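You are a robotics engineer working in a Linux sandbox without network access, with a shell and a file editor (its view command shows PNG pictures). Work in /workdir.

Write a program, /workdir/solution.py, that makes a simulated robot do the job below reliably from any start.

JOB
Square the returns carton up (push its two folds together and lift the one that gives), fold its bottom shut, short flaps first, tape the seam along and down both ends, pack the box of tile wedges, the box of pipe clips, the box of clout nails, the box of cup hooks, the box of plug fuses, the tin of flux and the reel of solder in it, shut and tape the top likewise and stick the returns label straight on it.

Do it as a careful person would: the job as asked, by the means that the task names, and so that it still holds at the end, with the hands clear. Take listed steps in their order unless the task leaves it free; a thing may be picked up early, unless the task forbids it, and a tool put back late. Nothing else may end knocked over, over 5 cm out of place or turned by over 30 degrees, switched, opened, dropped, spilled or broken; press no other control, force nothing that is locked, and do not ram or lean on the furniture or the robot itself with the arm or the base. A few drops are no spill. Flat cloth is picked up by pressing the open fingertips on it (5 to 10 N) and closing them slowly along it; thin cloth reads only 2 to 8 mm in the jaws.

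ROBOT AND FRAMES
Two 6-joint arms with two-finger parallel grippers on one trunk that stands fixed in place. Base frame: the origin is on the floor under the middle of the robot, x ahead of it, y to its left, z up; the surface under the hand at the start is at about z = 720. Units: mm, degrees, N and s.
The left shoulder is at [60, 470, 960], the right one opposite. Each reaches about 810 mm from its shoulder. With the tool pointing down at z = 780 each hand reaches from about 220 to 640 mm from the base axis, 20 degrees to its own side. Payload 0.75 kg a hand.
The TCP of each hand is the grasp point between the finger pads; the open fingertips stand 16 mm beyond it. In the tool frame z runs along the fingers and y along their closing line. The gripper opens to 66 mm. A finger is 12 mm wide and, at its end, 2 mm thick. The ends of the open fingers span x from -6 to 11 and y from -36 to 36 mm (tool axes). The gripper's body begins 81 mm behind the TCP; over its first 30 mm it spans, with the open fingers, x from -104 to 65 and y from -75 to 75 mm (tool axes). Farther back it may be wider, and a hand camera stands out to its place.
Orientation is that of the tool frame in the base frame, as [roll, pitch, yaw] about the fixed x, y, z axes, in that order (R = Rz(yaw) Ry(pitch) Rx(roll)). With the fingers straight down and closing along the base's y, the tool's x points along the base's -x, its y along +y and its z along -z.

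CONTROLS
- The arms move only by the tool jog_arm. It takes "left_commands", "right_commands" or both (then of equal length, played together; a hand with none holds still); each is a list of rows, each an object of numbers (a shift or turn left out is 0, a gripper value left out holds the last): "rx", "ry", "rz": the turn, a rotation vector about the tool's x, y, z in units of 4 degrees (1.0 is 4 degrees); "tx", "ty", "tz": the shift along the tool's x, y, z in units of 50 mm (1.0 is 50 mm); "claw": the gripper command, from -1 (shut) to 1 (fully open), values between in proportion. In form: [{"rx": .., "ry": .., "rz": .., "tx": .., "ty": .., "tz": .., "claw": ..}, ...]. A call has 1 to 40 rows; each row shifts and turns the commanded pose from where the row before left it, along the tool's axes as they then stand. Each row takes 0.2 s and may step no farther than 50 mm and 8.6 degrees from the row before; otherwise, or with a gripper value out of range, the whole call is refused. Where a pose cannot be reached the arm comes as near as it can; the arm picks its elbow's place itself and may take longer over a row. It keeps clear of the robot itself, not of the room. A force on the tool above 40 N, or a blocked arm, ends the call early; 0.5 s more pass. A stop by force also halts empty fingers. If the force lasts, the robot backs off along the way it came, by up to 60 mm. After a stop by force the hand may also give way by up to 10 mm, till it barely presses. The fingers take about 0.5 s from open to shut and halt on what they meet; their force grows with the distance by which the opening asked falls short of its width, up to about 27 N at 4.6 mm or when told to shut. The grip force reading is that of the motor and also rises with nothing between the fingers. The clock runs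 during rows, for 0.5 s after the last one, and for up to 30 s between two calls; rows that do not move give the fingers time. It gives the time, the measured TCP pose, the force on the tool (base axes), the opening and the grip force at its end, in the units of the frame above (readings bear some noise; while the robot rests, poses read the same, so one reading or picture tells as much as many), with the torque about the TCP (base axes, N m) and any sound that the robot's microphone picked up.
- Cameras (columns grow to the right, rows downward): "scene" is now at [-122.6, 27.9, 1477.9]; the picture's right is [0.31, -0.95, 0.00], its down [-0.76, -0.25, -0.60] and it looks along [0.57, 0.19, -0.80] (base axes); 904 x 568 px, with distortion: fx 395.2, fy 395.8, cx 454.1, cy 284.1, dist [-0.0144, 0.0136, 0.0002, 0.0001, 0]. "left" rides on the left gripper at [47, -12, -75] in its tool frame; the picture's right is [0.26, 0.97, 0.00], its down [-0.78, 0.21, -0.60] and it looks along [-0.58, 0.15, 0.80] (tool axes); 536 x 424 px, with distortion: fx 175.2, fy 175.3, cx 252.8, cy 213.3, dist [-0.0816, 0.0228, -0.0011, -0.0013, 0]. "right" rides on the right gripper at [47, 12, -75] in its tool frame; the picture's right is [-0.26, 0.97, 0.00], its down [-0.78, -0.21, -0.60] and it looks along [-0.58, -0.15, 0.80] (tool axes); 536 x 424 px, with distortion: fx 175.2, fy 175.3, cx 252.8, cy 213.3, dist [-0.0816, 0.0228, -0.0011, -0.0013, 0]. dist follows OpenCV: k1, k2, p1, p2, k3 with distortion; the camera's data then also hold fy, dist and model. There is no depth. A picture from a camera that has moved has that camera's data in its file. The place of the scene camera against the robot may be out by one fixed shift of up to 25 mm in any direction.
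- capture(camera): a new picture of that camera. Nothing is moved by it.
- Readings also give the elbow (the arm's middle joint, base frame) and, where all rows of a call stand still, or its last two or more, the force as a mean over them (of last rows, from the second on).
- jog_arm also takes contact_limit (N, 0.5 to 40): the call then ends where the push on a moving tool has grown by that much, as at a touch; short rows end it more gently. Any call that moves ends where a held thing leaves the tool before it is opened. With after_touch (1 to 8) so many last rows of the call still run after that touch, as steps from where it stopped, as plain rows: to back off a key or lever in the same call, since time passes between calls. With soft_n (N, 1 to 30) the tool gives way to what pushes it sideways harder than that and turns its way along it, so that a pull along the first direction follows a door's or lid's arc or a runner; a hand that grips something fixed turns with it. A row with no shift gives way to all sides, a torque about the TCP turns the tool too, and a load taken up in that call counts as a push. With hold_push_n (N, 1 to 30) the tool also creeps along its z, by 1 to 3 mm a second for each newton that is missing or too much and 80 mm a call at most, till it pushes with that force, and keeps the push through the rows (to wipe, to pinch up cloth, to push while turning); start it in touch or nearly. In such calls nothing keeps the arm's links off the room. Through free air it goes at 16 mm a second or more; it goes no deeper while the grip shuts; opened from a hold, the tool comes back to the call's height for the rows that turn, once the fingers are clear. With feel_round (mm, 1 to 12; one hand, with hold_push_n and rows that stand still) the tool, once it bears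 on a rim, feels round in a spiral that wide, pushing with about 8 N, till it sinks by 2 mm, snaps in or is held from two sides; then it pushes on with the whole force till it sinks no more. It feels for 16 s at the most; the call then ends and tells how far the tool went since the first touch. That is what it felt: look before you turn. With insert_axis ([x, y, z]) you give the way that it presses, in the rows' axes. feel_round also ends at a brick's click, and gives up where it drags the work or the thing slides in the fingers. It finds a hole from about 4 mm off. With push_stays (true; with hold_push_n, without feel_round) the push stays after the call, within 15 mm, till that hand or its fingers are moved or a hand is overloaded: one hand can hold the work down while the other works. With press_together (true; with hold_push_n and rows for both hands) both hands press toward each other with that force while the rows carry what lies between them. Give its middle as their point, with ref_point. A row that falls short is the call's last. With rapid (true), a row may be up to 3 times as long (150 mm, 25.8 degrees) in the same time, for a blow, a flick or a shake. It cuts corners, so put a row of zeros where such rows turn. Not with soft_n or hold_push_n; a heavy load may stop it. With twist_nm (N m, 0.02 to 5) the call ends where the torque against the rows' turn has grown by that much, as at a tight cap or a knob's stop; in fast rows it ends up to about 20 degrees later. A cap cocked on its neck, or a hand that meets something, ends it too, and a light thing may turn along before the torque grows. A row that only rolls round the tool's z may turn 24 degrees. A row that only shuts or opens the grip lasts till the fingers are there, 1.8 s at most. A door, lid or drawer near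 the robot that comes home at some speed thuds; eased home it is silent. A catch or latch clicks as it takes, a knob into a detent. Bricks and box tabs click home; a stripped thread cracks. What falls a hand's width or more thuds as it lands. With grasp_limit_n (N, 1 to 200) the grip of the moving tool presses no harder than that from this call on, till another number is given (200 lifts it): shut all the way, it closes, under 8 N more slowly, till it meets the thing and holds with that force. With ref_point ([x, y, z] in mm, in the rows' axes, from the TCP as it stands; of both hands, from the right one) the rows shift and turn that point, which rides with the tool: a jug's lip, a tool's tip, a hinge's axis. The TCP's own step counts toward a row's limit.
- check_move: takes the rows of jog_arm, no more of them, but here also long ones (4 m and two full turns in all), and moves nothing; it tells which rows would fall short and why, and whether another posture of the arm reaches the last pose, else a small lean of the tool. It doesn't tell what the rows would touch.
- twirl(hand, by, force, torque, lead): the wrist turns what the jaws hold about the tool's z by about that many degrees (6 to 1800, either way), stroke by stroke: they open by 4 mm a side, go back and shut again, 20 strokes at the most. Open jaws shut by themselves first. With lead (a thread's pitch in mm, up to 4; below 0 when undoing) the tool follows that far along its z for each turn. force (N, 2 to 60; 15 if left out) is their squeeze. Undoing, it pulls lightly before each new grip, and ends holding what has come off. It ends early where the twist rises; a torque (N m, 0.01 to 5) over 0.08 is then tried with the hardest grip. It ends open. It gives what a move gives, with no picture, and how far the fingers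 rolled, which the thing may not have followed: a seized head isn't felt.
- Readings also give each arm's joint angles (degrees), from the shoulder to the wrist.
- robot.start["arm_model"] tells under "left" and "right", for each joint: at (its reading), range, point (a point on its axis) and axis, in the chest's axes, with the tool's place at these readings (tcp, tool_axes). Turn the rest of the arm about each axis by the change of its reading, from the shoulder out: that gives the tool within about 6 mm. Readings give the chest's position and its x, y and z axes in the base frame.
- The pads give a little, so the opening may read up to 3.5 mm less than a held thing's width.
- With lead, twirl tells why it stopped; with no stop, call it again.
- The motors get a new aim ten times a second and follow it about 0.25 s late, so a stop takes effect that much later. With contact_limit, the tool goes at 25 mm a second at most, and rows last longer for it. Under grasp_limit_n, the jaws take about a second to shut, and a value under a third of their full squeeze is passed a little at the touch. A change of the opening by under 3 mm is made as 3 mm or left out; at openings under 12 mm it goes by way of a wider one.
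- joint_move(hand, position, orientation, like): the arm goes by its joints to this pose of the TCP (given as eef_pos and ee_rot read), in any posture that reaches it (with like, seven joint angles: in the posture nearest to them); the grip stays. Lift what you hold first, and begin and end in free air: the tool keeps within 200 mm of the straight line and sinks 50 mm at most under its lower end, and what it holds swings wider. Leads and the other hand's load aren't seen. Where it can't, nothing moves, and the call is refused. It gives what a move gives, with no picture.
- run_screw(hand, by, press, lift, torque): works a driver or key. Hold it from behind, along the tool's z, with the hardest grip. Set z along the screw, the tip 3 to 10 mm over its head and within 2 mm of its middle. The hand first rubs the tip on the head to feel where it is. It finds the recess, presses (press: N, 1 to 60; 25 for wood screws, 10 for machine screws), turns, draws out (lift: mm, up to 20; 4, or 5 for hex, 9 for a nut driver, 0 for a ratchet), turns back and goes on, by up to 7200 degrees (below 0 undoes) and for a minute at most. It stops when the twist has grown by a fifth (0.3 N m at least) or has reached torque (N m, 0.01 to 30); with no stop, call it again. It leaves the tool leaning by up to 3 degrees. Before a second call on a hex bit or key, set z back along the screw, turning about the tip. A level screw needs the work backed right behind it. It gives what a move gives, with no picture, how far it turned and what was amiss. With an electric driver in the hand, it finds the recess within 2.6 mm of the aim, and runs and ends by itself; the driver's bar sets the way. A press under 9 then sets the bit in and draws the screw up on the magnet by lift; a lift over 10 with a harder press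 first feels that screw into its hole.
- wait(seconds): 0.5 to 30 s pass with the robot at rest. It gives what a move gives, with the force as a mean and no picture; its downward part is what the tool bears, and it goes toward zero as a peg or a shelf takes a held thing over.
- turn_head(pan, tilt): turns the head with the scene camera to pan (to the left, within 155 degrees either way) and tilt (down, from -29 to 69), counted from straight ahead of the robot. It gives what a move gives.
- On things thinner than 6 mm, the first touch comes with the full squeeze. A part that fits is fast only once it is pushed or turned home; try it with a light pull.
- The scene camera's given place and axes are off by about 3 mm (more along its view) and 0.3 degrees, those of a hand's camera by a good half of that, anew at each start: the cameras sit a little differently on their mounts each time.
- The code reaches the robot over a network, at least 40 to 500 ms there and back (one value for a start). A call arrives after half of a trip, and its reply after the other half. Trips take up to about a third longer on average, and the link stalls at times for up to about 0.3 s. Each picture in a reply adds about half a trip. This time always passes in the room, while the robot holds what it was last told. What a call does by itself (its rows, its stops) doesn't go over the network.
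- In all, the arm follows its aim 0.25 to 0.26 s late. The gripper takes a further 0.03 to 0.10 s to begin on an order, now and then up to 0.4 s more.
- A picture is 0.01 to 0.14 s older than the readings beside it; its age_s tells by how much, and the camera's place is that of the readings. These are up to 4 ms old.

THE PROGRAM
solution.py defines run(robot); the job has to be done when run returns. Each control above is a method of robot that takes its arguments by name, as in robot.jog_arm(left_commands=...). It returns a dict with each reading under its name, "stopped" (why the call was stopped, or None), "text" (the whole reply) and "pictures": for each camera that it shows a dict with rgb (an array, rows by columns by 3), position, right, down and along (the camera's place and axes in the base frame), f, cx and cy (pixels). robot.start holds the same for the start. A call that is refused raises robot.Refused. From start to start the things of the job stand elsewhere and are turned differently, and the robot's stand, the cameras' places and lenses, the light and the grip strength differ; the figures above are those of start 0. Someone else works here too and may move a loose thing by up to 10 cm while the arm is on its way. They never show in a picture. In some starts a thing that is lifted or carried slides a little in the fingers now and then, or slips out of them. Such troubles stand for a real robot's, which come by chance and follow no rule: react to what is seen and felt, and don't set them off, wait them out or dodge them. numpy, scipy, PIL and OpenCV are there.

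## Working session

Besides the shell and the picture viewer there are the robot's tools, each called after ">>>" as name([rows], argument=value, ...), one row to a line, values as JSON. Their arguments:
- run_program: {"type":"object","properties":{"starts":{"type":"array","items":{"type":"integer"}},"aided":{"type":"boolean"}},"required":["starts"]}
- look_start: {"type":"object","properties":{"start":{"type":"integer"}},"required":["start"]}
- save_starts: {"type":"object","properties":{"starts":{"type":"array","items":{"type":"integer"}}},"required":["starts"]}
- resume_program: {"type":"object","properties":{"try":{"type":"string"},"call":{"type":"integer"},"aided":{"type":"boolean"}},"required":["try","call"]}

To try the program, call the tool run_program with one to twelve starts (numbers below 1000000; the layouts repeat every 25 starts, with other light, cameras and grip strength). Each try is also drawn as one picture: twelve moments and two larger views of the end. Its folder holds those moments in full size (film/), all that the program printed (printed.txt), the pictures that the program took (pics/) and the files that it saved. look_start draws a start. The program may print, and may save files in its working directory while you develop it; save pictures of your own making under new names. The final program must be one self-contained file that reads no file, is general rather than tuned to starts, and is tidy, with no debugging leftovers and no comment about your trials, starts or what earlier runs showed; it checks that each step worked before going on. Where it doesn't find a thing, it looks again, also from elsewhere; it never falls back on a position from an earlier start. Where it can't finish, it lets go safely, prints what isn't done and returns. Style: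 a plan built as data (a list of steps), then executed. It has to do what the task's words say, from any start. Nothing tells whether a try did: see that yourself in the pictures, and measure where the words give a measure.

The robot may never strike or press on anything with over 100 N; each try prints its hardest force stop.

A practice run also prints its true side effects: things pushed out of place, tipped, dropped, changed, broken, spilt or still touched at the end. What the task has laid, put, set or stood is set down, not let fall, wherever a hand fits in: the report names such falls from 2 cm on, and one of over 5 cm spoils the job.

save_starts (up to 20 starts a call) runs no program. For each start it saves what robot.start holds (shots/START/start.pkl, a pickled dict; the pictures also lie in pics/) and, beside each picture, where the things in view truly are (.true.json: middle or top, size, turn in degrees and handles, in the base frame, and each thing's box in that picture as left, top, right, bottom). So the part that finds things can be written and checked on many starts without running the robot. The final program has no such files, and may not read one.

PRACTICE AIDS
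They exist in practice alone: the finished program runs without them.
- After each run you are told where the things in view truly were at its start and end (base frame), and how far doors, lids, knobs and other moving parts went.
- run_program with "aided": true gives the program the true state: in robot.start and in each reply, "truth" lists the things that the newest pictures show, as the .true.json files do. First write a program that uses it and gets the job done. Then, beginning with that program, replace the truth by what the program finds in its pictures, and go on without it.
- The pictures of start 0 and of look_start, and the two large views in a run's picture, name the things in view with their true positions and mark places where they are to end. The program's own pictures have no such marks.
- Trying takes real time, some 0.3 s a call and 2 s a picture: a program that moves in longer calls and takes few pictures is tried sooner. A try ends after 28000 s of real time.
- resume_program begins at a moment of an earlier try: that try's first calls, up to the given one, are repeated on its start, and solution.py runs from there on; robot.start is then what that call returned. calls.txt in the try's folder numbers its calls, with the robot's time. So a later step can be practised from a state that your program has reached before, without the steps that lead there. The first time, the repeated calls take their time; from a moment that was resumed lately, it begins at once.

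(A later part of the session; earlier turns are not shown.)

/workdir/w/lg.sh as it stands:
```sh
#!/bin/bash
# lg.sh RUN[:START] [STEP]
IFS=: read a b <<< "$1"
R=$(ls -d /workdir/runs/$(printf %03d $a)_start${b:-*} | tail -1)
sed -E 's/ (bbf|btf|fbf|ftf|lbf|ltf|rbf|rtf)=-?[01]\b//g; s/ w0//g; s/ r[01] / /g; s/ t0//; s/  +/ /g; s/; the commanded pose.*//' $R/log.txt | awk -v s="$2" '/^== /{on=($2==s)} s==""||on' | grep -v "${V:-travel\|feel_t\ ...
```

>>> run_program(starts=[135,137,138,140,141,142,143,144,149,147,148,146], aided=true)

```text
start 135: the program ran to its end; ended at 1298 s after 432 calls; force stops 1, the hardest at 42 N; side effects: none; picture: runs/097_start135/film.png
truly, at the start (base frame, mm): returns carton middle [338.0, -8.0, 722.0], turned -86.0 degrees; box of tile wedges middle [307.0, 243.0, 738.0], turned -95.0 degrees; returns carton inside top [294.0, -11.0, 808.0], turned -86.0 degrees; box of pipe clips middle [432.0, 203.0, 737.0], turned 48.0 degrees; box of clout nails middle [536.0, 195.0, 736.0], turned -7.0 degrees; box of cup hooks middle [483.0, 312.0, 734.0], turned 109.0 degrees; box of plug fuses middle [530.0, 86.0, 731.0], turned -154.0 degrees; tin of flux middle [564.0, 305.0, 737.0], turned -2.0 degrees; reel of solder middle [528.0, -105.0, 734.0], turned -30.0 degrees; returns label middle [668.0, -308.0, 795.0], turned -93.0 degrees; returns carton back wall middle [349.0, -177.0, 732.0], turned to 178.0 degrees (shut 90.0, open 0.0); returns carton left wall middle [336.0, 27.0, 729.0], turned to 2.0 degrees (shut 90.0, open 0.0); returns carton left top flap middle [426.0, 33.0, 729.0], turned to 0.0 degrees (shut 90.0, open 0.0); returns carton back bottom flap middle [256.0, -183.0, 732.0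], turned to 0.0 degrees (shut 90.0, open 0.0); returns carton back top flap middle [443.0, -171.0, 732.0], turned to 0.0 degrees (shut 90.0, open 0.0); returns carton front bottom flap middle [245.0, -14.0, 722.0], turned to 0.0 degrees (shut 90.0, open 0.0)
truly, at the end (base frame, mm): returns carton middle [454.0, 17.0, 772.0], turned -27.0 degrees; tin of flux middle [394.0, -105.0, 774.0], turned 1.0 degrees; returns label middle [396.0, -100.0, 825.0], turned -117.0 degrees; red tape gun middle [434.0, -479.0, 749.0], turned 17.0 degrees; returns carton back wall middle [376.0, -138.0, 772.0], turned to 90.6 degrees (shut 90.0, open 0.0); returns carton back top flap middle [396.0, -99.0, 823.0], turned to 90.1 degrees (shut 90.0, open 0.0)
truly, parts that move: returns carton back wall turns from 90 (shut) to 0 (open) degrees: 178 at the start, 45 to 178 on the way, 90.6 at the end; returns carton left wall turns from 90 (shut) to 0 (open) degrees: 2 at the start, 2 to 135 on the way, 89.4 at the end; returns carton left top flap turns from 90 (shut) to 0 (open) degrees: 0 at the start, 0 to 137.5 on the way, 89.9 at the end; returns carton back bottom flap turns from 90 (shut) to 0 (open) degrees: 0 at the start, -5.3 to 90.3 on the way, 90 at the end; returns carton back top flap turns from 90 (shut) to 0 (open) degrees: 0 at the start, -1.7 to 90.3 on the way, 90.1 at the end; returns carton front bottom flap turns from 90 (shut) to 0 (open) degrees: 0 at the start, -1.5 to 90.3 on the way, 90.2 at the end; returns carton left bottom flap turns from 90 (shut) to 0 (open) degrees: 0 at the start, 0 to 145 on the way, 89.7 at the end; returns carton front top flap turns from 90 (shut) to 0 (open) degrees: 0 at the start, 0 to 90.3 on the way, 90.2 at the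 end
pack the box of pipe clips: stopped in row 1 (left hand): the force on the tool passed its limit at 42 N (the readings are from after the stop); the commanded pose is now the measured one
done

start 137: the program ran to its end; ended at 1233 s after 408 calls; force stops 0; side effects: none; picture: runs/097_start137/film.png
truly, at the start (base frame, mm): returns carton middle [422.0, 46.0, 722.0], turned -93.0 degrees; box of tile wedges middle [459.0, 268.0, 738.0], turned -73.0 degrees; returns carton inside top [377.0, 49.0, 808.0], turned -93.0 degrees; box of pipe clips middle [554.0, 226.0, 737.0], turned -12.0 degrees; box of clout nails middle [416.0, 372.0, 736.0], turned -121.0 degrees; box of cup hooks middle [324.0, 243.0, 734.0], turned 69.0 degrees; box of plug fuses middle [665.0, 193.0, 731.0], turned 44.0 degrees; tin of flux middle [569.0, 326.0, 737.0], turned -125.0 degrees; reel of solder middle [660.0, 293.0, 734.0], turned 88.0 degrees; returns label middle [693.0, -279.0, 795.0], turned -55.0 degrees; returns carton back bottom flap middle [318.0, -118.0, 732.0], turned to 0.0 degrees (shut 90.0, open 0.0); returns carton front bottom flap middle [328.0, 52.0, 722.0], turned to 0.0 degrees (shut 90.0, open 0.0); returns carton back wall middle [412.0, -124.0, 732.0], turned to 178.0 degrees (shut 90.0, open 0.0); returns carton left bottom flap middle [334.0, 86.0, 729.0], turned to 0.0 degrees (shut 90.0, open 0.0); returns carton left wall middle [424.0, 81.0, 729.0], turned to 2.0 degrees (shut 90.0, open 0.0); returns carton back top flap middle [505.0, -129.0, 732.0], turned to 0.0 degrees (shut 90.0, open 0.0)
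truly, at the end (base frame, mm): returns carton middle [451.0, 24.0, 772.0], turned -27.0 degrees; reel of solder middle [439.0, -21.0, 767.0], turned 83.0 degrees; returns label middle [397.0, -94.0, 825.0], turned -117.0 degrees; red tape gun middle [453.0, -339.0, 749.0], turned -4.0 degrees; returns carton back wall middle [377.0, -133.0, 772.0], turned to 92.2 degrees (shut 90.0, open 0.0); returns carton back top flap middle [397.0, -95.0, 823.0], turned to 89.7 degrees (shut 90.0, open 0.0)
truly, parts that move: returns carton back bottom flap turns from 90 (shut) to 0 (open) degrees: 0 at the start, -2.6 to 90.3 on the way, 90 at the end; returns carton front bottom flap turns from 90 (shut) to 0 (open) degrees: 0 at the start, -1.5 to 90.3 on the way, 90 at the end; returns carton back wall turns from 90 (shut) to 0 (open) degrees: 178 at the start, 45 to 178 on the way, 92.2 at the end; returns carton left bottom flap turns from 90 (shut) to 0 (open) degrees: 0 at the start, 0 to 145.6 on the way, 89.7 at the end; returns carton left wall turns from 90 (shut) to 0 (open) degrees: 2 at the start, 2 to 135 on the way, 87.8 at the end; returns carton back top flap turns from 90 (shut) to 0 (open) degrees: 0 at the start, -0.1 to 90.3 on the way, 89.7 at the end; returns carton left top flap turns from 90 (shut) to 0 (open) degrees: 0 at the start, 0 to 143.2 on the way, 89.8 at the end; returns carton front top flap turns from 90 (shut) to 0 (open) degrees: 0 at the start, -0.1 to 90.3 on the way, 90 at the end
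done

start 138: the program ran to its end; ended at 1192 s after 388 calls; force stops 0; side effects: none; picture: runs/097_start138/film.png
truly, at the start (base frame, mm): returns carton middle [420.0, -94.0, 722.0], turned -105.0 degrees; box of tile wedges middle [274.0, 129.0, 738.0], turned 123.0 degrees; returns carton inside top [377.0, -82.0, 808.0], turned -105.0 degrees; box of pipe clips middle [385.0, 271.0, 737.0], turned -141.0 degrees; box of clout nails middle [612.0, 283.0, 736.0], turned -97.0 degrees; box of cup hooks middle [255.0, 258.0, 734.0], turned 52.0 degrees; box of plug fuses middle [516.0, 266.0, 731.0], turned 97.0 degrees; tin of flux middle [373.0, 170.0, 737.0], turned 97.0 degrees; reel of solder middle [620.0, -99.0, 734.0], turned -152.0 degrees; returns label middle [621.0, -388.0, 795.0], turned -91.0 degrees; returns carton back wall middle [376.0, -258.0, 732.0], turned to 178.0 degrees (shut 90.0, open 0.0); returns carton left wall middle [429.0, -60.0, 729.0], turned to 2.0 degrees (shut 90.0, open 0.0); returns carton front bottom flap middle [329.0, -69.0, 722.0], turned to 0.0 degrees (shut 90.0, open 0.0); returns carton back bottom flap middle [285.0, -233.0, 732.0], turned to 0.0 degrees (shut 90.0, open 0.0); returns carton left bottom flap middle [342.0, -36.0, 729.0], turned to 0.0 degrees (shut 90.0, open 0.0); returns carton front top flap middle [511.0, -118.0, 722.0], turned to 0.0 degrees (shut 90.0, open 0.0)
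truly, at the end (base frame, mm): returns carton middle [455.0, 18.0, 772.0], turned -27.0 degrees; tin of flux middle [397.0, -106.0, 774.0], turned 109.0 degrees; reel of solder middle [435.0, -30.0, 767.0], turned 176.0 degrees; returns label middle [398.0, -103.0, 825.0], turned -117.0 degrees; red tape gun middle [480.0, -540.0, 749.0], turned -3.0 degrees; returns carton back wall middle [376.0, -136.0, 772.0], turned to 90.4 degrees (shut 90.0, open 0.0); returns carton back top flap middle [396.0, -98.0, 823.0], turned to 90.1 degrees (shut 90.0, open 0.0)
truly, parts that move: returns carton back wall turns from 90 (shut) to 0 (open) degrees: 178 at the start, 45 to 178 on the way, 90.4 at the end; returns carton left wall turns from 90 (shut) to 0 (open) degrees: 2 at the start, 2 to 135 on the way, 89.6 at the end; returns carton front bottom flap turns from 90 (shut) to 0 (open) degrees: 0 at the start, -1.5 to 90.3 on the way, 90 at the end; returns carton back bottom flap turns from 90 (shut) to 0 (open) degrees: 0 at the start, -6 to 90.3 on the way, 90 at the end; returns carton left bottom flap turns from 90 (shut) to 0 (open) degrees: 0 at the start, 0 to 145.9 on the way, 89.7 at the end; returns carton front top flap turns from 90 (shut) to 0 (open) degrees: 0 at the start, 0 to 90.3 on the way, 90.2 at the end; returns carton back top flap turns from 90 (shut) to 0 (open) degrees: 0 at the start, -1.7 to 90.3 on the way, 90.1 at the end; returns carton left top flap turns from 90 (shut) to 0 (open) degrees: 0 at the start, 0 to 137.1 on the way, 90 at the end
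done

start 140: the program ran to its end; ended at 1474 s after 424 calls; force stops 0; side effects: none; picture: runs/097_start140/film.png
truly, at the start (base frame, mm): box of tile wedges middle [451.0, 180.0, 738.0], turned -92.0 degrees; returns carton inside top [375.0, -99.0, 808.0], turned -83.0 degrees; box of pipe clips middle [295.0, 149.0, 737.0], turned 84.0 degrees; box of clout nails middle [360.0, 250.0, 736.0], turned -52.0 degrees; box of cup hooks middle [540.0, 240.0, 734.0], turned -95.0 degrees; box of plug fuses middle [493.0, 84.0, 731.0], turned -50.0 degrees; tin of flux middle [600.0, 119.0, 737.0], turned 157.0 degrees; reel of solder middle [648.0, -125.0, 734.0], turned 95.0 degrees; returns label middle [666.0, -359.0, 795.0], turned -75.0 degrees; returns carton left bottom flap middle [326.0, -69.0, 729.0], turned to 0.0 degrees (shut 90.0, open 0.0); returns carton front bottom flap middle [326.0, -104.0, 722.0], turned to 0.0 degrees (shut 90.0, open 0.0); returns carton left wall middle [415.0, -59.0, 729.0], turned to 2.0 degrees (shut 90.0, open 0.0); returns carton back bottom flap middle [346.0, -273.0, 732.0], turned to 0.0 degrees (shut 90.0, open 0.0); returns carton back wall middle [439.0, -262.0, 732.0], turned to 178.0 degrees (shut 90.0, open 0.0); returns carton left top flap middle [504.0, -48.0, 729.0], turned to 0.0 degrees (shut 90.0, open 0.0); returns carton front top flap middle [512.0, -83.0, 722.0], turned to 0.0 degrees (shut 90.0, open 0.0)
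truly, at the end (base frame, mm): returns carton middle [456.0, 20.0, 772.0], turned -27.0 degrees; tin of flux middle [397.0, -101.0, 774.0], turned 166.0 degrees; returns label middle [402.0, -93.0, 825.0], turned -117.0 degrees; red tape gun middle [485.0, -547.0, 749.0], turned 2.0 degrees; returns carton back wall middle [379.0, -135.0, 772.0], turned to 91.2 degrees (shut 90.0, open 0.0); returns carton back top flap middle [399.0, -97.0, 823.0], turned to 89.9 degrees (shut 90.0, open 0.0)
truly, parts that move: returns carton left bottom flap turns from 90 (shut) to 0 (open) degrees: 0 at the start, 0 to 150.2 on the way, 89.7 at the end; returns carton front bottom flap turns from 90 (shut) to 0 (open) degrees: 0 at the start, -1.5 to 90.3 on the way, 90 at the end; returns carton left wall turns from 90 (shut) to 0 (open) degrees: 2 at the start, 2 to 135 on the way, 88.8 at the end; returns carton back bottom flap turns from 90 (shut) to 0 (open) degrees: 0 at the start, -5 to 90.3 on the way, 90 at the end; returns carton back wall turns from 90 (shut) to 0 (open) degrees: 178 at the start, 45 to 178 on the way, 91.2 at the end; returns carton left top flap turns from 90 (shut) to 0 (open) degrees: 0 at the start, 0 to 139.7 on the way, 90 at the end; returns carton front top flap turns from 90 (shut) to 0 (open) degrees: 0 at the start, -0.2 to 90.3 on the way, 90.2 at the end; returns carton back top flap turns from 90 (shut) to 0 (open) degrees: 0 at the start, 0 to 90.3 on the way, 89.9 at the end
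pack the reel of solder: the grip has missed the reel of solder
pack the reel of solder: the reel of solder is not where it was
done

start 141: the program ran to its end; ended at 660 s after 207 calls; force stops 0; side effects: none; picture: runs/097_start141/film.png
truly, at the start (base frame, mm): box of tile wedges middle [465.0, 189.0, 738.0], turned 95.0 degrees; returns carton inside top [440.0, -3.0, 808.0], turned -103.0 degrees; box of pipe clips middle [465.0, 290.0, 737.0], turned 89.0 degrees; box of clout nails middle [584.0, 360.0, 736.0], turned -86.0 degrees; box of cup hooks middle [390.0, 379.0, 734.0], turned -78.0 degrees; box of plug fuses middle [669.0, 128.0, 731.0], turned 16.0 degrees; tin of flux middle [565.0, 212.0, 737.0], turned 63.0 degrees; reel of solder middle [665.0, 318.0, 734.0], turned 141.0 degrees; returns label middle [688.0, -267.0, 795.0], turned -99.0 degrees; returns carton back bottom flap middle [355.0, -158.0, 732.0], turned to 0.0 degrees (shut 90.0, open 0.0); returns carton front bottom flap middle [392.0, 8.0, 722.0], turned to 0.0 degrees (shut 90.0, open 0.0); returns carton left bottom flap middle [403.0, 41.0, 729.0], turned to 0.0 degrees (shut 90.0, open 0.0); returns carton back wall middle [447.0, -179.0, 732.0], turned to 178.0 degrees (shut 90.0, open 0.0); returns carton left wall middle [491.0, 21.0, 729.0], turned to 2.0 degrees (shut 90.0, open 0.0); returns carton back top flap middle [538.0, -199.0, 732.0], turned to 0.0 degrees (shut 90.0, open 0.0); returns carton front top flap middle [575.0, -33.0, 722.0], turned to 0.0 degrees (shut 90.0, open 0.0)
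truly, at the end (base frame, mm): returns carton middle [471.0, 203.0, 856.0], turned 136.0 degrees; box of tile wedges middle [479.0, 386.0, 738.0], turned 169.0 degrees; box of pipe clips middle [465.0, 290.0, 737.0], turned 89.0 degrees; box of clout nails middle [584.0, 360.0, 736.0], turned -86.0 degrees; box of cup hooks middle [390.0, 379.0, 734.0], turned -78.0 degrees; box of plug fuses middle [629.0, 272.0, 731.0], turned 7.0 degrees; tin of flux middle [565.0, 212.0, 737.0], turned 63.0 degrees; reel of solder middle [665.0, 320.0, 734.0], turned 140.0 degrees; returns label middle [688.0, -267.0, 795.0], turned -99.0 degrees; returns carton right wall middle [322.0, 225.0, 856.0], turned to 89.2 degrees (shut 90.0, open 0.0); returns carton right bottom flap middle [353.0, 195.0, 902.0], turned to 92.0 degrees (shut 90.0, open 0.0); returns carton front bottom flap middle [447.0, 178.0, 933.0], turned to 52.4 degrees (shut 90.0, open 0.0); returns carton right top flap middle [322.0, 225.0, 767.0], turned to -0.0 degrees (shut 90.0, open 0.0); returns carton back bottom flap middle [373.0, 104.0, 933.0], turned to 53.4 degrees (shut 90.0, open 0.0); returns carton back wall middle [349.0, 79.0, 856.0], turned to 90.8 degrees (shut 90.0, open 0.0); returns carton left bottom flap middle [467.0, 87.0, 905.0], turned to 88.0 degrees (shut 90.0, open 0.0)
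truly, parts that move: returns carton back bottom flap turns from 90 (shut) to 0 (open) degrees: 0 at the start, -2.8 to 90.3 on the way, 53.4 at the end; returns carton front bottom flap turns from 90 (shut) to 0 (open) degrees: 0 at the start, -1.5 to 90.3 on the way, 52.4 at the end; returns carton left bottom flap turns from 90 (shut) to 0 (open) degrees: 0 at the start, 0 to 140.6 on the way, 88 at the end; returns carton back wall turns from 90 (shut) to 0 (open) degrees: 178 at the start, 45 to 178 on the way, 90.8 at the end; returns carton left wall turns from 90 (shut) to 0 (open) degrees: 2 at the start, 2 to 135 on the way, 89.2 at the end; returns carton back top flap turns from 90 (shut) to 0 (open) degrees: 0 at the start, -1 to 1.5 on the way, 1.4 at the end; returns carton front top flap turns from 90 (shut) to 0 (open) degrees: 0 at the start, -0.3 to 0 on the way, -0.3 at the end; returns carton right bottom flap turns from 90 (shut) to 0 (open) degrees: -0 at the start, -0 to 151.8 on the way, 92 at the end
clear the working room: the grip has missed the box of tile wedges
tape the bottom: the tape does not cover the seam
tape the bottom: the right hand cannot reach [363. -46. 828.]
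tape the bottom: the right hand cannot reach [363. -45. 828.]
tape the bottom: the right hand cannot reach [363. -46. 828.]
tape the bottom: the right hand cannot reach [363. -46. 828.]
FAILED at 6

start 142: the program ran to its end; ended at 989 s after 320 calls; force stops 0; side effects: none; picture: runs/097_start142/film.png
truly, at the start (base frame, mm): returns carton middle [393.0, 6.0, 722.0], turned -85.0 degrees; box of tile wedges middle [541.0, 310.0, 738.0], turned 14.0 degrees; returns carton inside top [349.0, 2.0, 808.0], turned -85.0 degrees; box of pipe clips middle [304.0, 206.0, 737.0], turned 12.0 degrees; box of clout nails middle [447.0, 200.0, 736.0], turned -147.0 degrees; box of cup hooks middle [313.0, 322.0, 734.0], turned 59.0 degrees; box of plug fuses middle [615.0, 91.0, 731.0], turned -62.0 degrees; tin of flux middle [546.0, 208.0, 737.0], turned 135.0 degrees; reel of solder middle [663.0, 191.0, 734.0], turned -93.0 degrees; returns label middle [654.0, -297.0, 795.0], turned -85.0 degrees; returns carton front bottom flap middle [300.0, -2.0, 722.0], turned to 0.0 degrees (shut 90.0, open 0.0); returns carton left bottom flap middle [300.0, 33.0, 729.0], turned to 0.0 degrees (shut 90.0, open 0.0); returns carton back bottom flap middle [314.0, -172.0, 732.0], turned to 0.0 degrees (shut 90.0, open 0.0); returns carton left wall middle [390.0, 41.0, 729.0], turned to 2.0 degrees (shut 90.0, open 0.0); returns carton back wall middle [407.0, -164.0, 732.0], turned to 178.0 degrees (shut 90.0, open 0.0); returns carton left top flap middle [480.0, 48.0, 729.0], turned to 0.0 degrees (shut 90.0, open 0.0)
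truly, at the end (base frame, mm): returns carton middle [430.0, -23.0, 772.0], turned -25.0 degrees; box of tile wedges middle [441.0, -163.0, 745.0], turned -26.0 degrees; box of pipe clips middle [474.0, -88.0, 744.0], turned 154.0 degrees; box of plug fuses middle [464.0, -87.0, 772.0], turned -27.0 degrees; tin of flux middle [382.0, -141.0, 774.0], turned 142.0 degrees; reel of solder middle [412.0, -62.0, 767.0], turned -88.0 degrees; returns label middle [654.0, -297.0, 795.0], turned -85.0 degrees; returns carton back top flap middle [359.0, -181.0, 866.0], turned to 0.3 degrees (shut 90.0, open 0.0); returns carton back wall middle [359.0, -182.0, 772.0], turned to 90.4 degrees (shut 90.0, open 0.0); red tape gun middle [552.0, -478.0, 749.0], turned 5.0 degrees; returns carton right top flap middle [467.0, -136.0, 830.0], turned to 75.0 degrees (shut 90.0, open 0.0)
truly, parts that move: returns carton front bottom flap turns from 90 (shut) to 0 (open) degrees: 0 at the start, -1.5 to 90.4 on the way, 90 at the end; returns carton left bottom flap turns from 90 (shut) to 0 (open) degrees: 0 at the start, 0 to 143.6 on the way, 89.7 at the end; returns carton back bottom flap turns from 90 (shut) to 0 (open) degrees: 0 at the start, -6.2 to 90.4 on the way, 90 at the end; returns carton left wall turns from 90 (shut) to 0 (open) degrees: 2 at the start, 2 to 135 on the way, 89.6 at the end; returns carton back wall turns from 90 (shut) to 0 (open) degrees: 178 at the start, 45 to 178 on the way, 90.4 at the end; returns carton left top flap turns from 90 (shut) to 0 (open) degrees: 0 at the start, 0 to 136.9 on the way, 83 at the end; returns carton front top flap turns from 90 (shut) to 0 (open) degrees: 0 at the start, -0.5 to 11 on the way, 10.5 at the end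; returns carton back top flap turns from 90 (shut) to 0 (open) degrees: 0 at the start, -0.9 to 1.7 on the way, 0.3 at the end
fold the top shut: a flap does not go down
fold the top shut: the carton does not look as it should
fold the top shut: the carton does not look as it should
fold the top shut: the carton does not look as it should
fold the top shut: the carton does not look as it should
FAILED at 16

start 143: the program ran to its end; ended at 1399 s after 420 calls; force stops 0; side effects: none; picture: runs/097_start143/film.png
truly, at the start (base frame, mm): returns carton middle [477.0, 30.0, 722.0], turned -101.0 degrees; box of tile wedges middle [655.0, 295.0, 738.0], turned -175.0 degrees; returns carton inside top [433.0, 38.0, 808.0], turned -101.0 degrees; box of pipe clips middle [316.0, 328.0, 737.0], turned 131.0 degrees; box of clout nails middle [403.0, 447.0, 736.0], turned 36.0 degrees; box of cup hooks middle [502.0, 398.0, 734.0], turned -58.0 degrees; box of plug fuses middle [588.0, 413.0, 731.0], turned -121.0 degrees; tin of flux middle [677.0, 173.0, 737.0], turned 131.0 degrees; reel of solder middle [512.0, 298.0, 734.0], turned 117.0 degrees; returns label middle [665.0, -245.0, 795.0], turned -90.0 degrees; returns carton back bottom flap middle [354.0, -120.0, 732.0], turned to 0.0 degrees (shut 90.0, open 0.0); returns carton front bottom flap middle [385.0, 47.0, 722.0], turned to 0.0 degrees (shut 90.0, open 0.0); returns carton left bottom flap middle [395.0, 81.0, 729.0], turned to 0.0 degrees (shut 90.0, open 0.0); returns carton back wall middle [446.0, -137.0, 732.0], turned to 178.0 degrees (shut 90.0, open 0.0); returns carton left wall middle [484.0, 64.0, 729.0], turned to 2.0 degrees (shut 90.0, open 0.0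); returns carton left top flap middle [572.0, 48.0, 729.0], turned to 0.0 degrees (shut 90.0, open 0.0)
truly, at the end (base frame, mm): returns carton middle [445.0, 21.0, 772.0], turned -28.0 degrees; reel of solder middle [426.0, -30.0, 771.0], turned 106.0 degrees; returns label middle [389.0, -97.0, 825.0], turned -117.0 degrees; red tape gun middle [476.0, -374.0, 749.0], turned 4.0 degrees; returns carton back wall middle [370.0, -135.0, 772.0], turned to 92.0 degrees (shut 90.0, open 0.0); returns carton back top flap middle [390.0, -97.0, 823.0], turned to 90.0 degrees (shut 90.0, open 0.0)
truly, parts that move: returns carton back bottom flap turns from 90 (shut) to 0 (open) degrees: 0 at the start, -5.6 to 90.3 on the way, 90 at the end; returns carton front bottom flap turns from 90 (shut) to 0 (open) degrees: 0 at the start, -1.5 to 90.3 on the way, 90 at the end; returns carton left bottom flap turns from 90 (shut) to 0 (open) degrees: 0 at the start, 0 to 147.6 on the way, 89.7 at the end; returns carton back wall turns from 90 (shut) to 0 (open) degrees: 178 at the start, 45 to 178 on the way, 92 at the end; returns carton left wall turns from 90 (shut) to 0 (open) degrees: 2 at the start, 2 to 135 on the way, 88 at the end; returns carton left top flap turns from 90 (shut) to 0 (open) degrees: 0 at the start, 0 to 142.7 on the way, 90 at the end; returns carton back top flap turns from 90 (shut) to 0 (open) degrees: 0 at the start, -0.5 to 90.3 on the way, 90 at the end; returns carton front top flap turns from 90 (shut) to 0 (open) degrees: 0 at the start, 0 to 90.3 on the way, 90.2 at the end
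square the carton up: the right hand has lost the fold
square the carton up: the right hand has lost the fold
done

start 144: the program ran to its end; ended at 277 s after 101 calls; force stops 0; side effects: none; picture: runs/097_start144/film.png
truly, at the start (base frame, mm): returns carton middle [273.0, -42.0, 722.0], turned -73.0 degrees; box of tile wedges middle [490.0, 272.0, 738.0], turned 170.0 degrees; returns carton inside top [230.0, -54.0, 808.0], turned -73.0 degrees; box of pipe clips middle [220.0, 203.0, 737.0], turned -92.0 degrees; box of clout nails middle [401.0, 255.0, 736.0], turned -85.0 degrees; box of cup hooks middle [316.0, 245.0, 734.0], turned 49.0 degrees; box of plug fuses middle [342.0, 160.0, 731.0], turned 13.0 degrees; tin of flux middle [307.0, 339.0, 737.0], turned 105.0 degrees; reel of solder middle [560.0, 60.0, 734.0], turned -144.0 degrees; returns label middle [582.0, -363.0, 795.0], turned -87.0 degrees; returns carton back top flap middle [412.0, -177.0, 732.0], turned to 0.0 degrees (shut 90.0, open 0.0); returns carton back wall middle [322.0, -204.0, 732.0], turned to 178.0 degrees (shut 90.0, open 0.0); returns carton front top flap middle [363.0, -15.0, 722.0], turned to 0.0 degrees (shut 90.0, open 0.0); returns carton left top flap middle [349.0, 18.0, 729.0], turned to 0.0 degrees (shut 90.0, open 0.0); returns carton back bottom flap middle [232.0, -231.0, 732.0], turned to 0.0 degrees (shut 90.0, open 0.0); returns carton left wall middle [263.0, -8.0, 729.0], turned to 2.0 degrees (shut 90.0, open 0.0)
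truly, at the end (base frame, mm): returns carton middle [273.0, -42.0, 722.0], turned -73.0 degrees; box of tile wedges middle [490.0, 272.0, 738.0], turned 170.0 degrees; returns carton inside top [230.0, -54.0, 808.0], turned -73.0 degrees; box of pipe clips middle [555.0, 184.0, 737.0], turned -30.0 degrees; box of clout nails middle [401.0, 255.0, 736.0], turned -85.0 degrees; box of cup hooks middle [276.0, 254.0, 734.0], turned 136.0 degrees; box of plug fuses middle [280.0, 122.0, 731.0], turned 13.0 degrees; tin of flux middle [307.0, 339.0, 737.0], turned 105.0 degrees; reel of solder middle [560.0, 60.0, 734.0], turned -144.0 degrees; returns label middle [582.0, -363.0, 795.0], turned -87.0 degrees; red tape gun middle [336.0, -390.0, 749.0], turned 15.0 degrees; returns carton right bottom flap middle [246.0, -264.0, 725.0], turned to -0.0 degrees (shut 90.0, open 0.0); returns carton back bottom flap middle [232.0, -231.0, 732.0], turned to 0.0 degrees (shut 90.0, open 0.0); returns carton back wall middle [322.0, -204.0, 732.0], turned to 178.0 degrees (shut 90.0, open 0.0); label feeder middle [608.0, -362.0, 757.0], turned -87.0 degrees; returns carton back top flap middle [412.0, -177.0, 732.0], turned to 0.0 degrees (shut 90.0, open 0.0)
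truly, parts that move: returns carton back top flap turns from 90 (shut) to 0 (open) degrees: 0 at the start, 0 to 0 on the way, 0 at the end; returns carton back wall turns from 90 (shut) to 0 (open) degrees: 178 at the start, 178 to 178 on the way, 178 at the end; returns carton front top flap turns from 90 (shut) to 0 (open) degrees: 0 at the start, 0 to 0 on the way, 0 at the end; returns carton left top flap turns from 90 (shut) to 0 (open) degrees: 0 at the start, 0 to 0 on the way, 0 at the end; returns carton back bottom flap turns from 90 (shut) to 0 (open) degrees: 0 at the start, 0 to 0 on the way, 0 at the end; returns carton left wall turns from 90 (shut) to 0 (open) degrees: 2 at the start, 2 to 2 on the way, 2 at the end; returns carton left bottom flap turns from 90 (shut) to 0 (open) degrees: 0 at the start, 0 to 0 on the way, 0 at the end; returns carton front bottom flap turns from 90 (shut) to 0 (open) degrees: 0 at the start, 0 to 0 on the way, 0 at the end
clear the working room: a ware cannot be moved out of the way
clear the working room: a ware cannot be moved out of the way
clear the working room: a ware cannot be moved out of the way
clear the working room: a ware cannot be moved out of the way
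clear the working room: a ware cannot be moved out of the way
clear the working room: a ware cannot be moved out of the way
clear the working room: a ware cannot be moved out of the way
clear the working room: a ware cannot be moved out of the way
clear the working room: a ware cannot be moved out of the way
clear the working room: a ware cannot be moved out of the way
FAILED at 1

start 149: the program ran to its end; ended at 1358 s after 436 calls; force stops 0; side effects: none; picture: runs/097_start149/film.png
truly, at the start (base frame, mm): returns carton middle [370.0, -33.0, 722.0], turned -103.0 degrees; box of tile wedges middle [571.0, 1.0, 738.0], turned 155.0 degrees; returns carton inside top [327.0, -23.0, 808.0], turned -103.0 degrees; box of pipe clips middle [235.0, 214.0, 737.0], turned -99.0 degrees; box of clout nails middle [431.0, 156.0, 736.0], turned 48.0 degrees; box of cup hooks middle [240.0, 308.0, 734.0], turned -21.0 degrees; box of plug fuses middle [569.0, 111.0, 731.0], turned -104.0 degrees; tin of flux middle [587.0, 187.0, 737.0], turned 177.0 degrees; reel of solder middle [549.0, 264.0, 734.0], turned 111.0 degrees; returns label middle [548.0, -317.0, 795.0], turned -58.0 degrees; returns carton left wall middle [378.0, 1.0, 729.0], turned to 2.0 degrees (shut 90.0, open 0.0); returns carton front bottom flap middle [279.0, -13.0, 722.0], turned to 0.0 degrees (shut 90.0, open 0.0); returns carton left bottom flap middle [290.0, 21.0, 729.0], turned to 0.0 degrees (shut 90.0, open 0.0); returns carton back wall middle [334.0, -199.0, 732.0], turned to 178.0 degrees (shut 90.0, open 0.0); returns carton front top flap middle [462.0, -53.0, 722.0], turned to 0.0 degrees (shut 90.0, open 0.0); returns carton left top flap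 middle [466.0, -18.0, 729.0], turned to 0.0 degrees (shut 90.0, open 0.0)
truly, at the end (base frame, mm): returns carton middle [461.0, 15.0, 772.0], turned -28.0 degrees; reel of solder middle [448.0, -30.0, 767.0], turned 108.0 degrees; returns label middle [400.0, -103.0, 825.0], turned -118.0 degrees; red tape gun middle [357.0, -501.0, 749.0], turned 2.0 degrees; label feeder middle [570.0, -303.0, 757.0], turned -58.0 degrees; returns carton back wall middle [384.0, -141.0, 772.0], turned to 91.7 degrees (shut 90.0, open 0.0); returns carton back top flap middle [404.0, -103.0, 823.0], turned to 89.9 degrees (shut 90.0, open 0.0)
truly, parts that move: returns carton left wall turns from 90 (shut) to 0 (open) degrees: 2 at the start, 2 to 135 on the way, 88.3 at the end; returns carton front bottom flap turns from 90 (shut) to 0 (open) degrees: 0 at the start, -1.5 to 90.3 on the way, 90 at the end; returns carton left bottom flap turns from 90 (shut) to 0 (open) degrees: 0 at the start, 0 to 149.7 on the way, 89.7 at the end; returns carton back wall turns from 90 (shut) to 0 (open) degrees: 178 at the start, 45 to 178 on the way, 91.7 at the end; returns carton front top flap turns from 90 (shut) to 0 (open) degrees: 0 at the start, -0.2 to 90.3 on the way, 90.1 at the end; returns carton left top flap turns from 90 (shut) to 0 (open) degrees: 0 at the start, 0 to 141.1 on the way, 89.9 at the end; returns carton back top flap turns from 90 (shut) to 0 (open) degrees: 0 at the start, -0.6 to 90.3 on the way, 89.9 at the end; returns carton back bottom flap turns from 90 (shut) to 0 (open) degrees: 0 at the start, -3.9 to 90.3 on the way, 90 at the end
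clear the working room: the grip has missed the box of tile wedges
clear the working room: stopped in row 10 (right hand): the held thing left the tool; the commanded pose is now the measured one
done

start 147: the program ran to its end; ended at 1468 s after 485 calls; force stops 0; side effects: none; picture: runs/097_start147/film.png
truly, at the start (base frame, mm): returns carton middle [390.0, 25.0, 722.0], turned -90.0 degrees; box of tile wedges middle [628.0, 104.0, 738.0], turned 7.0 degrees; returns carton inside top [345.0, 25.0, 808.0], turned -90.0 degrees; box of pipe clips middle [264.0, 228.0, 737.0], turned 49.0 degrees; box of clout nails middle [357.0, 407.0, 736.0], turned -176.0 degrees; box of cup hooks middle [274.0, 394.0, 734.0], turned 108.0 degrees; box of plug fuses middle [506.0, 284.0, 731.0], turned 103.0 degrees; tin of flux middle [501.0, 398.0, 737.0], turned 55.0 degrees; reel of solder middle [628.0, 247.0, 734.0], turned -166.0 degrees; returns label middle [615.0, -295.0, 795.0], turned -90.0 degrees; returns carton back bottom flap middle [296.0, -145.0, 732.0], turned to 0.0 degrees (shut 90.0, open 0.0); returns carton front bottom flap middle [296.0, 25.0, 722.0], turned to 0.0 degrees (shut 90.0, open 0.0); returns carton left bottom flap middle [300.0, 60.0, 729.0], turned to 0.0 degrees (shut 90.0, open 0.0); returns carton back wall middle [390.0, -145.0, 732.0], turned to 178.0 degrees (shut 90.0, open 0.0); returns carton left wall middle [390.0, 60.0, 729.0], turned to 2.0 degrees (shut 90.0, open 0.0); returns carton back top flap middle [484.0, -145.0, 732.0], turned to 0.0 degrees (shut 90.0, open 0.0)
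truly, at the end (base frame, mm): returns carton middle [462.0, 11.0, 772.0], turned -27.0 degrees; reel of solder middle [445.0, -29.0, 767.0], turned -177.0 degrees; returns label middle [405.0, -104.0, 825.0], turned -118.0 degrees; red tape gun middle [428.0, -426.0, 749.0], turned 8.0 degrees; returns carton back wall middle [383.0, -143.0, 772.0], turned to 90.3 degrees (shut 90.0, open 0.0); returns carton back top flap middle [403.0, -105.0, 823.0], turned to 90.1 degrees (shut 90.0, open 0.0)
truly, parts that move: returns carton back bottom flap turns from 90 (shut) to 0 (open) degrees: 0 at the start, -6.4 to 90.4 on the way, 90 at the end; returns carton front bottom flap turns from 90 (shut) to 0 (open) degrees: 0 at the start, -1.5 to 90.4 on the way, 90.1 at the end; returns carton left bottom flap turns from 90 (shut) to 0 (open) degrees: 0 at the start, 0 to 144 on the way, 89.8 at the end; returns carton back wall turns from 90 (shut) to 0 (open) degrees: 178 at the start, 45 to 178 on the way, 90.3 at the end; returns carton left wall turns from 90 (shut) to 0 (open) degrees: 2 at the start, 2 to 135 on the way, 89.7 at the end; returns carton back top flap turns from 90 (shut) to 0 (open) degrees: 0 at the start, 0 to 90.3 on the way, 90.1 at the end; returns carton left top flap turns from 90 (shut) to 0 (open) degrees: 0 at the start, 0 to 137.2 on the way, 90 at the end; returns carton front top flap turns from 90 (shut) to 0 (open) degrees: 0 at the start, -0.1 to 90.3 on the way, 90.2 at the end
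square the carton up: the right hand has lost the fold
square the carton up: the right hand has lost the fold
square the carton up: the right hand has lost the fold
square the carton up: the right hand has lost the fold
tape the bottom: the tape does not cover the seam
done

start 148: the program ran to its end; ended at 1239 s after 414 calls; force stops 0; side effects: none; picture: runs/097_start148/film.png
truly, at the start (base frame, mm): returns carton middle [397.0, -17.0, 722.0], turned -95.0 degrees; box of tile wedges middle [330.0, 373.0, 738.0], turned 72.0 degrees; returns carton inside top [353.0, -13.0, 808.0], turned -95.0 degrees; box of pipe clips middle [264.0, 270.0, 737.0], turned -27.0 degrees; box of clout nails middle [363.0, 238.0, 736.0], turned 118.0 degrees; box of cup hooks middle [581.0, 244.0, 734.0], turned -53.0 degrees; box of plug fuses middle [478.0, 239.0, 731.0], turned -150.0 degrees; tin of flux middle [522.0, 341.0, 737.0], turned 135.0 degrees; reel of solder middle [615.0, 60.0, 734.0], turned 101.0 degrees; returns label middle [638.0, -261.0, 795.0], turned -89.0 degrees; returns carton back bottom flap middle [289.0, -178.0, 732.0], turned to 0.0 degrees (shut 90.0, open 0.0); returns carton back wall middle [382.0, -186.0, 732.0], turned to 178.0 degrees (shut 90.0, open 0.0); returns carton front bottom flap middle [304.0, -9.0, 722.0], turned to 0.0 degrees (shut 90.0, open 0.0); returns carton left bottom flap middle [310.0, 26.0, 729.0], turned to 0.0 degrees (shut 90.0, open 0.0); returns carton left wall middle [400.0, 18.0, 729.0], turned to 2.0 degrees (shut 90.0, open 0.0); returns carton back top flap middle [476.0, -194.0, 732.0], turned to 0.0 degrees (shut 90.0, open 0.0)
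truly, at the end (base frame, mm): returns carton middle [462.0, 18.0, 772.0], turned -26.0 degrees; reel of solder middle [448.0, -26.0, 767.0], turned 111.0 degrees; returns label middle [405.0, -98.0, 825.0], turned -116.0 degrees; red tape gun middle [437.0, -377.0, 749.0], turned 1.0 degrees; returns carton back wall middle [384.0, -137.0, 772.0], turned to 89.3 degrees (shut 90.0, open 0.0); returns carton back top flap middle [403.0, -98.0, 823.0], turned to 90.1 degrees (shut 90.0, open 0.0)
truly, parts that move: returns carton back bottom flap turns from 90 (shut) to 0 (open) degrees: 0 at the start, -6.3 to 90.3 on the way, 90 at the end; returns carton back wall turns from 90 (shut) to 0 (open) degrees: 178 at the start, 45 to 178 on the way, 89.3 at the end; returns carton front bottom flap turns from 90 (shut) to 0 (open) degrees: 0 at the start, -1.5 to 90.3 on the way, 90 at the end; returns carton left bottom flap turns from 90 (shut) to 0 (open) degrees: 0 at the start, 0 to 146.3 on the way, 89.7 at the end; returns carton left wall turns from 90 (shut) to 0 (open) degrees: 2 at the start, 2 to 135 on the way, 90.7 at the end; returns carton back top flap turns from 90 (shut) to 0 (open) degrees: 0 at the start, -0.1 to 90.3 on the way, 90.1 at the end; returns carton left top flap turns from 90 (shut) to 0 (open) degrees: 0 at the start, 0 to 133.7 on the way, 89.9 at the end; returns carton front top flap turns from 90 (shut) to 0 (open) degrees: 0 at the start, 0 to 90.3 on the way, 90.2 at the end
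done

start 146: the program ran to its end; ended at 1250 s after 414 calls; force stops 0; side effects: none; picture: runs/097_start146/film.png
truly, at the start (base frame, mm): box of tile wedges middle [490.0, 319.0, 738.0], turned 22.0 degrees; returns carton inside top [263.0, -15.0, 808.0], turned -81.0 degrees; box of pipe clips middle [307.0, 271.0, 737.0], turned -166.0 degrees; box of clout nails middle [350.0, 359.0, 736.0], turned -95.0 degrees; box of cup hooks middle [274.0, 368.0, 734.0], turned -71.0 degrees; box of plug fuses middle [610.0, 153.0, 731.0], turned 16.0 degrees; tin of flux middle [597.0, 298.0, 737.0], turned -162.0 degrees; reel of solder middle [485.0, 209.0, 734.0], turned 25.0 degrees; returns label middle [711.0, -259.0, 795.0], turned -77.0 degrees; returns carton front top flap middle [400.0, 7.0, 722.0], turned to 0.0 degrees (shut 90.0, open 0.0); returns carton left wall middle [301.0, 27.0, 729.0], turned to 2.0 degrees (shut 90.0, open 0.0); returns carton left top flap middle [390.0, 41.0, 729.0], turned to 0.0 degrees (shut 90.0, open 0.0); returns carton back wall middle [334.0, -176.0, 732.0], turned to 178.0 degrees (shut 90.0, open 0.0); returns carton back top flap middle [427.0, -160.0, 732.0], turned to 0.0 degrees (shut 90.0, open 0.0); returns carton front bottom flap middle [214.0, -23.0, 722.0], turned to 0.0 degrees (shut 90.0, open 0.0); returns carton left bottom flap middle [212.0, 12.0, 729.0], turned to 0.0 degrees (shut 90.0, open 0.0)
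truly, at the end (base frame, mm): returns carton middle [451.0, 12.0, 772.0], turned -23.0 degrees; reel of solder middle [435.0, -30.0, 772.0], turned 45.0 degrees; returns label middle [399.0, -109.0, 825.0], turned -113.0 degrees; red tape gun middle [473.0, -346.0, 749.0], turned -9.0 degrees; returns carton back wall middle [382.0, -148.0, 772.0], turned to 89.3 degrees (shut 90.0, open 0.0); returns carton back top flap middle [399.0, -108.0, 823.0], turned to 89.7 degrees (shut 90.0, open 0.0)
truly, parts that move: returns carton front top flap turns from 90 (shut) to 0 (open) degrees: 0 at the start, -3.7 to 90.3 on the way, 90.2 at the end; returns carton left wall turns from 90 (shut) to 0 (open) degrees: 2 at the start, 2 to 135 on the way, 90.7 at the end; returns carton left top flap turns from 90 (shut) to 0 (open) degrees: 0 at the start, 0 to 133.3 on the way, 89.9 at the end; returns carton back wall turns from 90 (shut) to 0 (open) degrees: 178 at the start, 45 to 178 on the way, 89.3 at the end; returns carton back top flap turns from 90 (shut) to 0 (open) degrees: 0 at the start, -0.9 to 90.3 on the way, 89.7 at the end; returns carton front bottom flap turns from 90 (shut) to 0 (open) degrees: 0 at the start, -1.5 to 90.3 on the way, 90 at the end; returns carton left bottom flap turns from 90 (shut) to 0 (open) degrees: 0 at the start, 0 to 150.2 on the way, 89.7 at the end; returns carton back bottom flap turns from 90 (shut) to 0 (open) degrees: 0 at the start, -2.6 to 90.3 on the way, 90 at the end
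pack the box of tile wedges: the grip has missed the box of tile wedges
done
```

```bash
cd /workdir; w/lg.sh 97:141 6 | cut -c1-150 | head -44; grep -h "hand sees tape" runs/097_*/log.txt | awk '{print $5,$NF}' | tr '\n' ' '
```

```text
== 6 tape the bottom n=166 t=534 cpu=67
 [167s] C 445,5,856 y158 t90 bbf=53 bw=92 lbf=89
 carton 412,-75,159 -> 412,-75,159 q0.86
170 tape L 310,-37,927 e -2,-1,5 F -1,-1,21 w66
 hand sees tape gun q0.60 516,-443,-3 -> 523,-443,-4 err 13,0,1
 hand sees tape gun q0.61 523,-443,-4 -> 527,-443,-4 err 17,0,1
177 take_gun R 573,-448,743 e -1,-2,3 F -5,0,10 w50
179 take_gun R 595,-446,807 e -2,0,-4 F 0,0,-8 w22
 [180s] C 445,5,856 y158 t90 bbf=90 bw=92 fbf=90 rbf=92 rw=88
182 tape R 569,-123,1035 e -4,5,-3 F 10,2,-2 w22
184 tape R 400,-72,1066 e 21,-19,-12 r4 F 7,-6,-4 w23 heard:rip
185 tape L 300,-42,927 e -12,-6,5 r2 F -4,4,11 w66
186 tape L 311,-38,962 e 0,-2,-1 F 0,-1,-2 w66
187 tape L 309,39,971 e 0,-1,-1 F 1,-5,0 heard:snap
189 tape L 458,-5,909 e -1,3,-14 r2 F 3,-3,10
191 tape R 175,28,1006 e 21,-7,-4 r3 F 0,0,-2 w22
193 tape R 193,20,1121 e -1,0,-2 F 0,2,-6 w22
194 tape L 457,-9,962 e -2,0,2 F 1,-2,-1
198 put_back R 570,-448,745 e 3,-2,5 F 2,-1,-2 w22
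199 put_back R 569,-447,744 e 3,-1,4 F 1,0,0 w22
201 put_back R 556,-447,816 e -2,-2,-1 F 3,0,-2 w50
 [203s] C 471,203,856 y136 t90 bbf=53 bw=91 fbf=52 lbf=88 rbf=92 rw=89
 carton 412,-75,159 -> 410,141,138 q0.93
 carton 412,-75,159 -> 410,141,137 q0.92
 carton 412,-75,159 -> 1068,-649,-154 q0.50
 carton 412,-75,159 -> 409,142,137 q0.92
 carton 412,-75,159 -> -54,-165,132 q0.50
 cover 0.00
!! tape the bottom: the tape does not cover the seam
 [204s] C 471,203,856 y136 t90 bbf=53 bw=91 fbf=52 lbf=88 rbf=92 rw=89
 carton 409,142,137 -> 410,142,136 q0.91
!! tape the bottom: the right hand cannot reach [363. -46. 828.]
 [205s] C 471,203,856 y136 t90 bbf=53 bw=91 fbf=52 lbf=88 rbf=92 rw=89
 carton 410,142,136 -> 410,142,136 q0.91
!! tape the bottom: the right hand cannot reach [363. -45. 828.]
 [206s] C 471,203,856 y136 t90 bbf=53 bw=91 fbf=52 lbf=88 rbf=92 rw=89
 carton 410,142,136 -> 410,142,136 q0.91
!! tape the bottom: the right hand cannot reach [363. -46. 828.]
 [207s] C 471,203,856 y136 t90 bbf=53 bw=91 fbf=52 lbf=88 rbf=92 rw=89
 carton 410,142,136 -> 410,142,136 q0.91
!! tape the bottom: the right hand cannot reach [363. -46. 828.]
!! FAILED at 6
q0.53 -3,0,0 q0.54 0,1,1 q0.58 -2,0,1 q0.61 3,2,1 q0.60 -4,-1,1 q0.59 10,-2,0 q0.60 -3,-3,1 q0.56 3,-1,1 q0.62 4,-2,0 q0.55 11,-2,1 q0.64 4,-2,0 q0.49 8,-2,2 q0.42 -9,-2,0 q0.55 -5,-1,1 q0.43 -9,-1,1 q0.60 -4,-1,1 q0.60 13,0,1 q0.61 17,0,1 q0.69 8,-2,0 q0.58 8,-1,2 q0.39 5,2,2 q0.40 23,5,0 q0.39 6,3,1 q0.44 19,5,2 q0.53 -3,-7,1 q0.60 14,-9,1 q0.58 -4,-7,1 q0.57 10,-10,1 q0.53 -2,2,1 q0.64 7,4,1 q0.60 -2,3,1 q0.58 3,2,2 q0.60 -2,2,2 q0.65 6,3,2 q0.60 -5,-1,1 q0.62 3,1,1 q0.56 -4,-2,1 q0.65 4,0,1 q0.69 -3,1,1 q0.61 11,2,1 q0.66 -5,2,1 q0.57 6,2,1 
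```

```bash
cd /workdir; w/lg.sh 97:147 6 | cut -c1-150 | head -34; cat w/fm.py; ls runs/097_start141/film
```

```text
== 6 tape the bottom n=204 t=610 cpu=71
 [205s] C 417,9,856 y160 t90 bbf=53 bw=92 lbf=89 lw=88
 carton 381,-70,160 -> 381,-70,160 q0.87
208 tape L 280,-34,925 e 0,0,3 F 1,-1,19 w66
 hand sees tape gun q0.53 330,-449,5 -> 330,-446,6 err -2,2,1
 hand sees tape gun q0.64 330,-446,6 -> 339,-444,6 err 7,4,1
215 take_gun R 378,-442,740 e -3,-2,0 F -3,0,5 w50
217 take_gun R 403,-443,809 e -2,-2,-1 F 1,-1,-9 w22
 [218s] bbf=90 bw=92 fbf=90 rbf=93 rw=88
221 tape R 540,-115,1034 e -3,3,-3 F 9,2,-5 w22
223 tape R 346,-48,1070 e -2,0,-7 F 0,-2,1 w22 heard:rip heard:rip, rip
224 tape L 281,-34,926 e 1,-1,4 F 0,2,6 w66
225 tape L 280,-32,965 e 0,1,2 F 1,-1,-4 w66
226 tape L 276,44,974 e 0,1,2 F 0,-4,0
228 tape L 427,-2,926 e 0,0,3 F 2,-1,20
230 tape R 126,32,1010 e 5,-2,-1 F -3,2,-2 w22 heard:snap
232 tape R 159,20,1120 e 1,-1,-3 F 1,1,-7 w22
233 tape L 427,0,963 e 0,2,3 F 1,-1,-3
236 put_back R 383,-444,741 e 3,0,1 F 1,1,-2 w22
237 put_back R 382,-444,740 e 2,0,0 F 0,-2,1 w22
239 put_back R 371,-444,815 e 0,1,-3 F 2,-1,-3 w50
 [241s] C 417,9,856 y160 t90 bbf=90 bw=92 lbf=90 lw=88
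 carton 381,-70,160 -> 382,-69,160 q0.93
 cover 0.16
!! tape the bottom: the tape does not cover the seam
 [242s] C 417,9,856 y160 t90 bbf=90 bw=92 lbf=90 lw=88
 carton 382,-69,160 -> 381,-69,160 q0.86
245 tape L 282,-32,926 e 1,1,4 F 0,-2,19 w66
 hand sees tape gun q0.60 339,-446,1 -> 339,-443,2 err -2,3,1
 hand sees tape gun q0.58 339,-443,2 -> 344,-444,3 err 3,2,2
252 take_gun R 392,-441,742 e 2,0,1 F -5,0,14 w50
254 take_gun R 414,-442,809 e -1,-1,-2 F 0,0,-8 w22
 [255s] bbf=90 bw=92 fbf=90 rbf=93 rw=88
257 tape R 543,-115,1032 e -1,3,-6 r2 F 9,2,-4 w22
# fm.py RUN idx... : crops of film frames -> w/m.jpg
import sys,glob
from PIL import Image,ImageDraw
d=sorted(glob.glob('/workdir/runs/%03d_*'%int(sys.argv[1].split(':')[0])+(sys.argv[1].split(':')[1] if ':' in sys.argv[1] else '')))[-1]; fs=sorted(glob.glob(d+'/film/*.png')); print([f.split('/')[-1][:-4] for f in fs])
ids=[int(a) for a in sys.argv[2:]]; cols=2 if len(ids)<5 else 3; w0=1200//cols; h0=w0*2//3
W=Image.new('RGB',(1200,h0*((len(ids)+cols-1)//cols)))
    m=Image.open(fs[i]).convert('RGB'); w,h=m.size; m=m.crop((int(w*.25),int(h*.15),int(w*.8),int(h*.735))).resize((w0,h0),Image.LANCZOS).point(lambda v:255*(v/255)**.7)
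    ImageDraw.Draw(m).text((3,3),fs[i].split('/')[-1][:-4],fill='yellow'); W.paste(m,(k%cols*w0,k//cols*h0))
W.save('/workdir/w/m.jpg')
00_0s.png
01_41s.png
02_101s.png
03_163s.png
04_226s.png
05_276s.png
06_353s.png
07_481s.png
08_535s.png
09_598s.png
10_659s.png
11_660s.png
```

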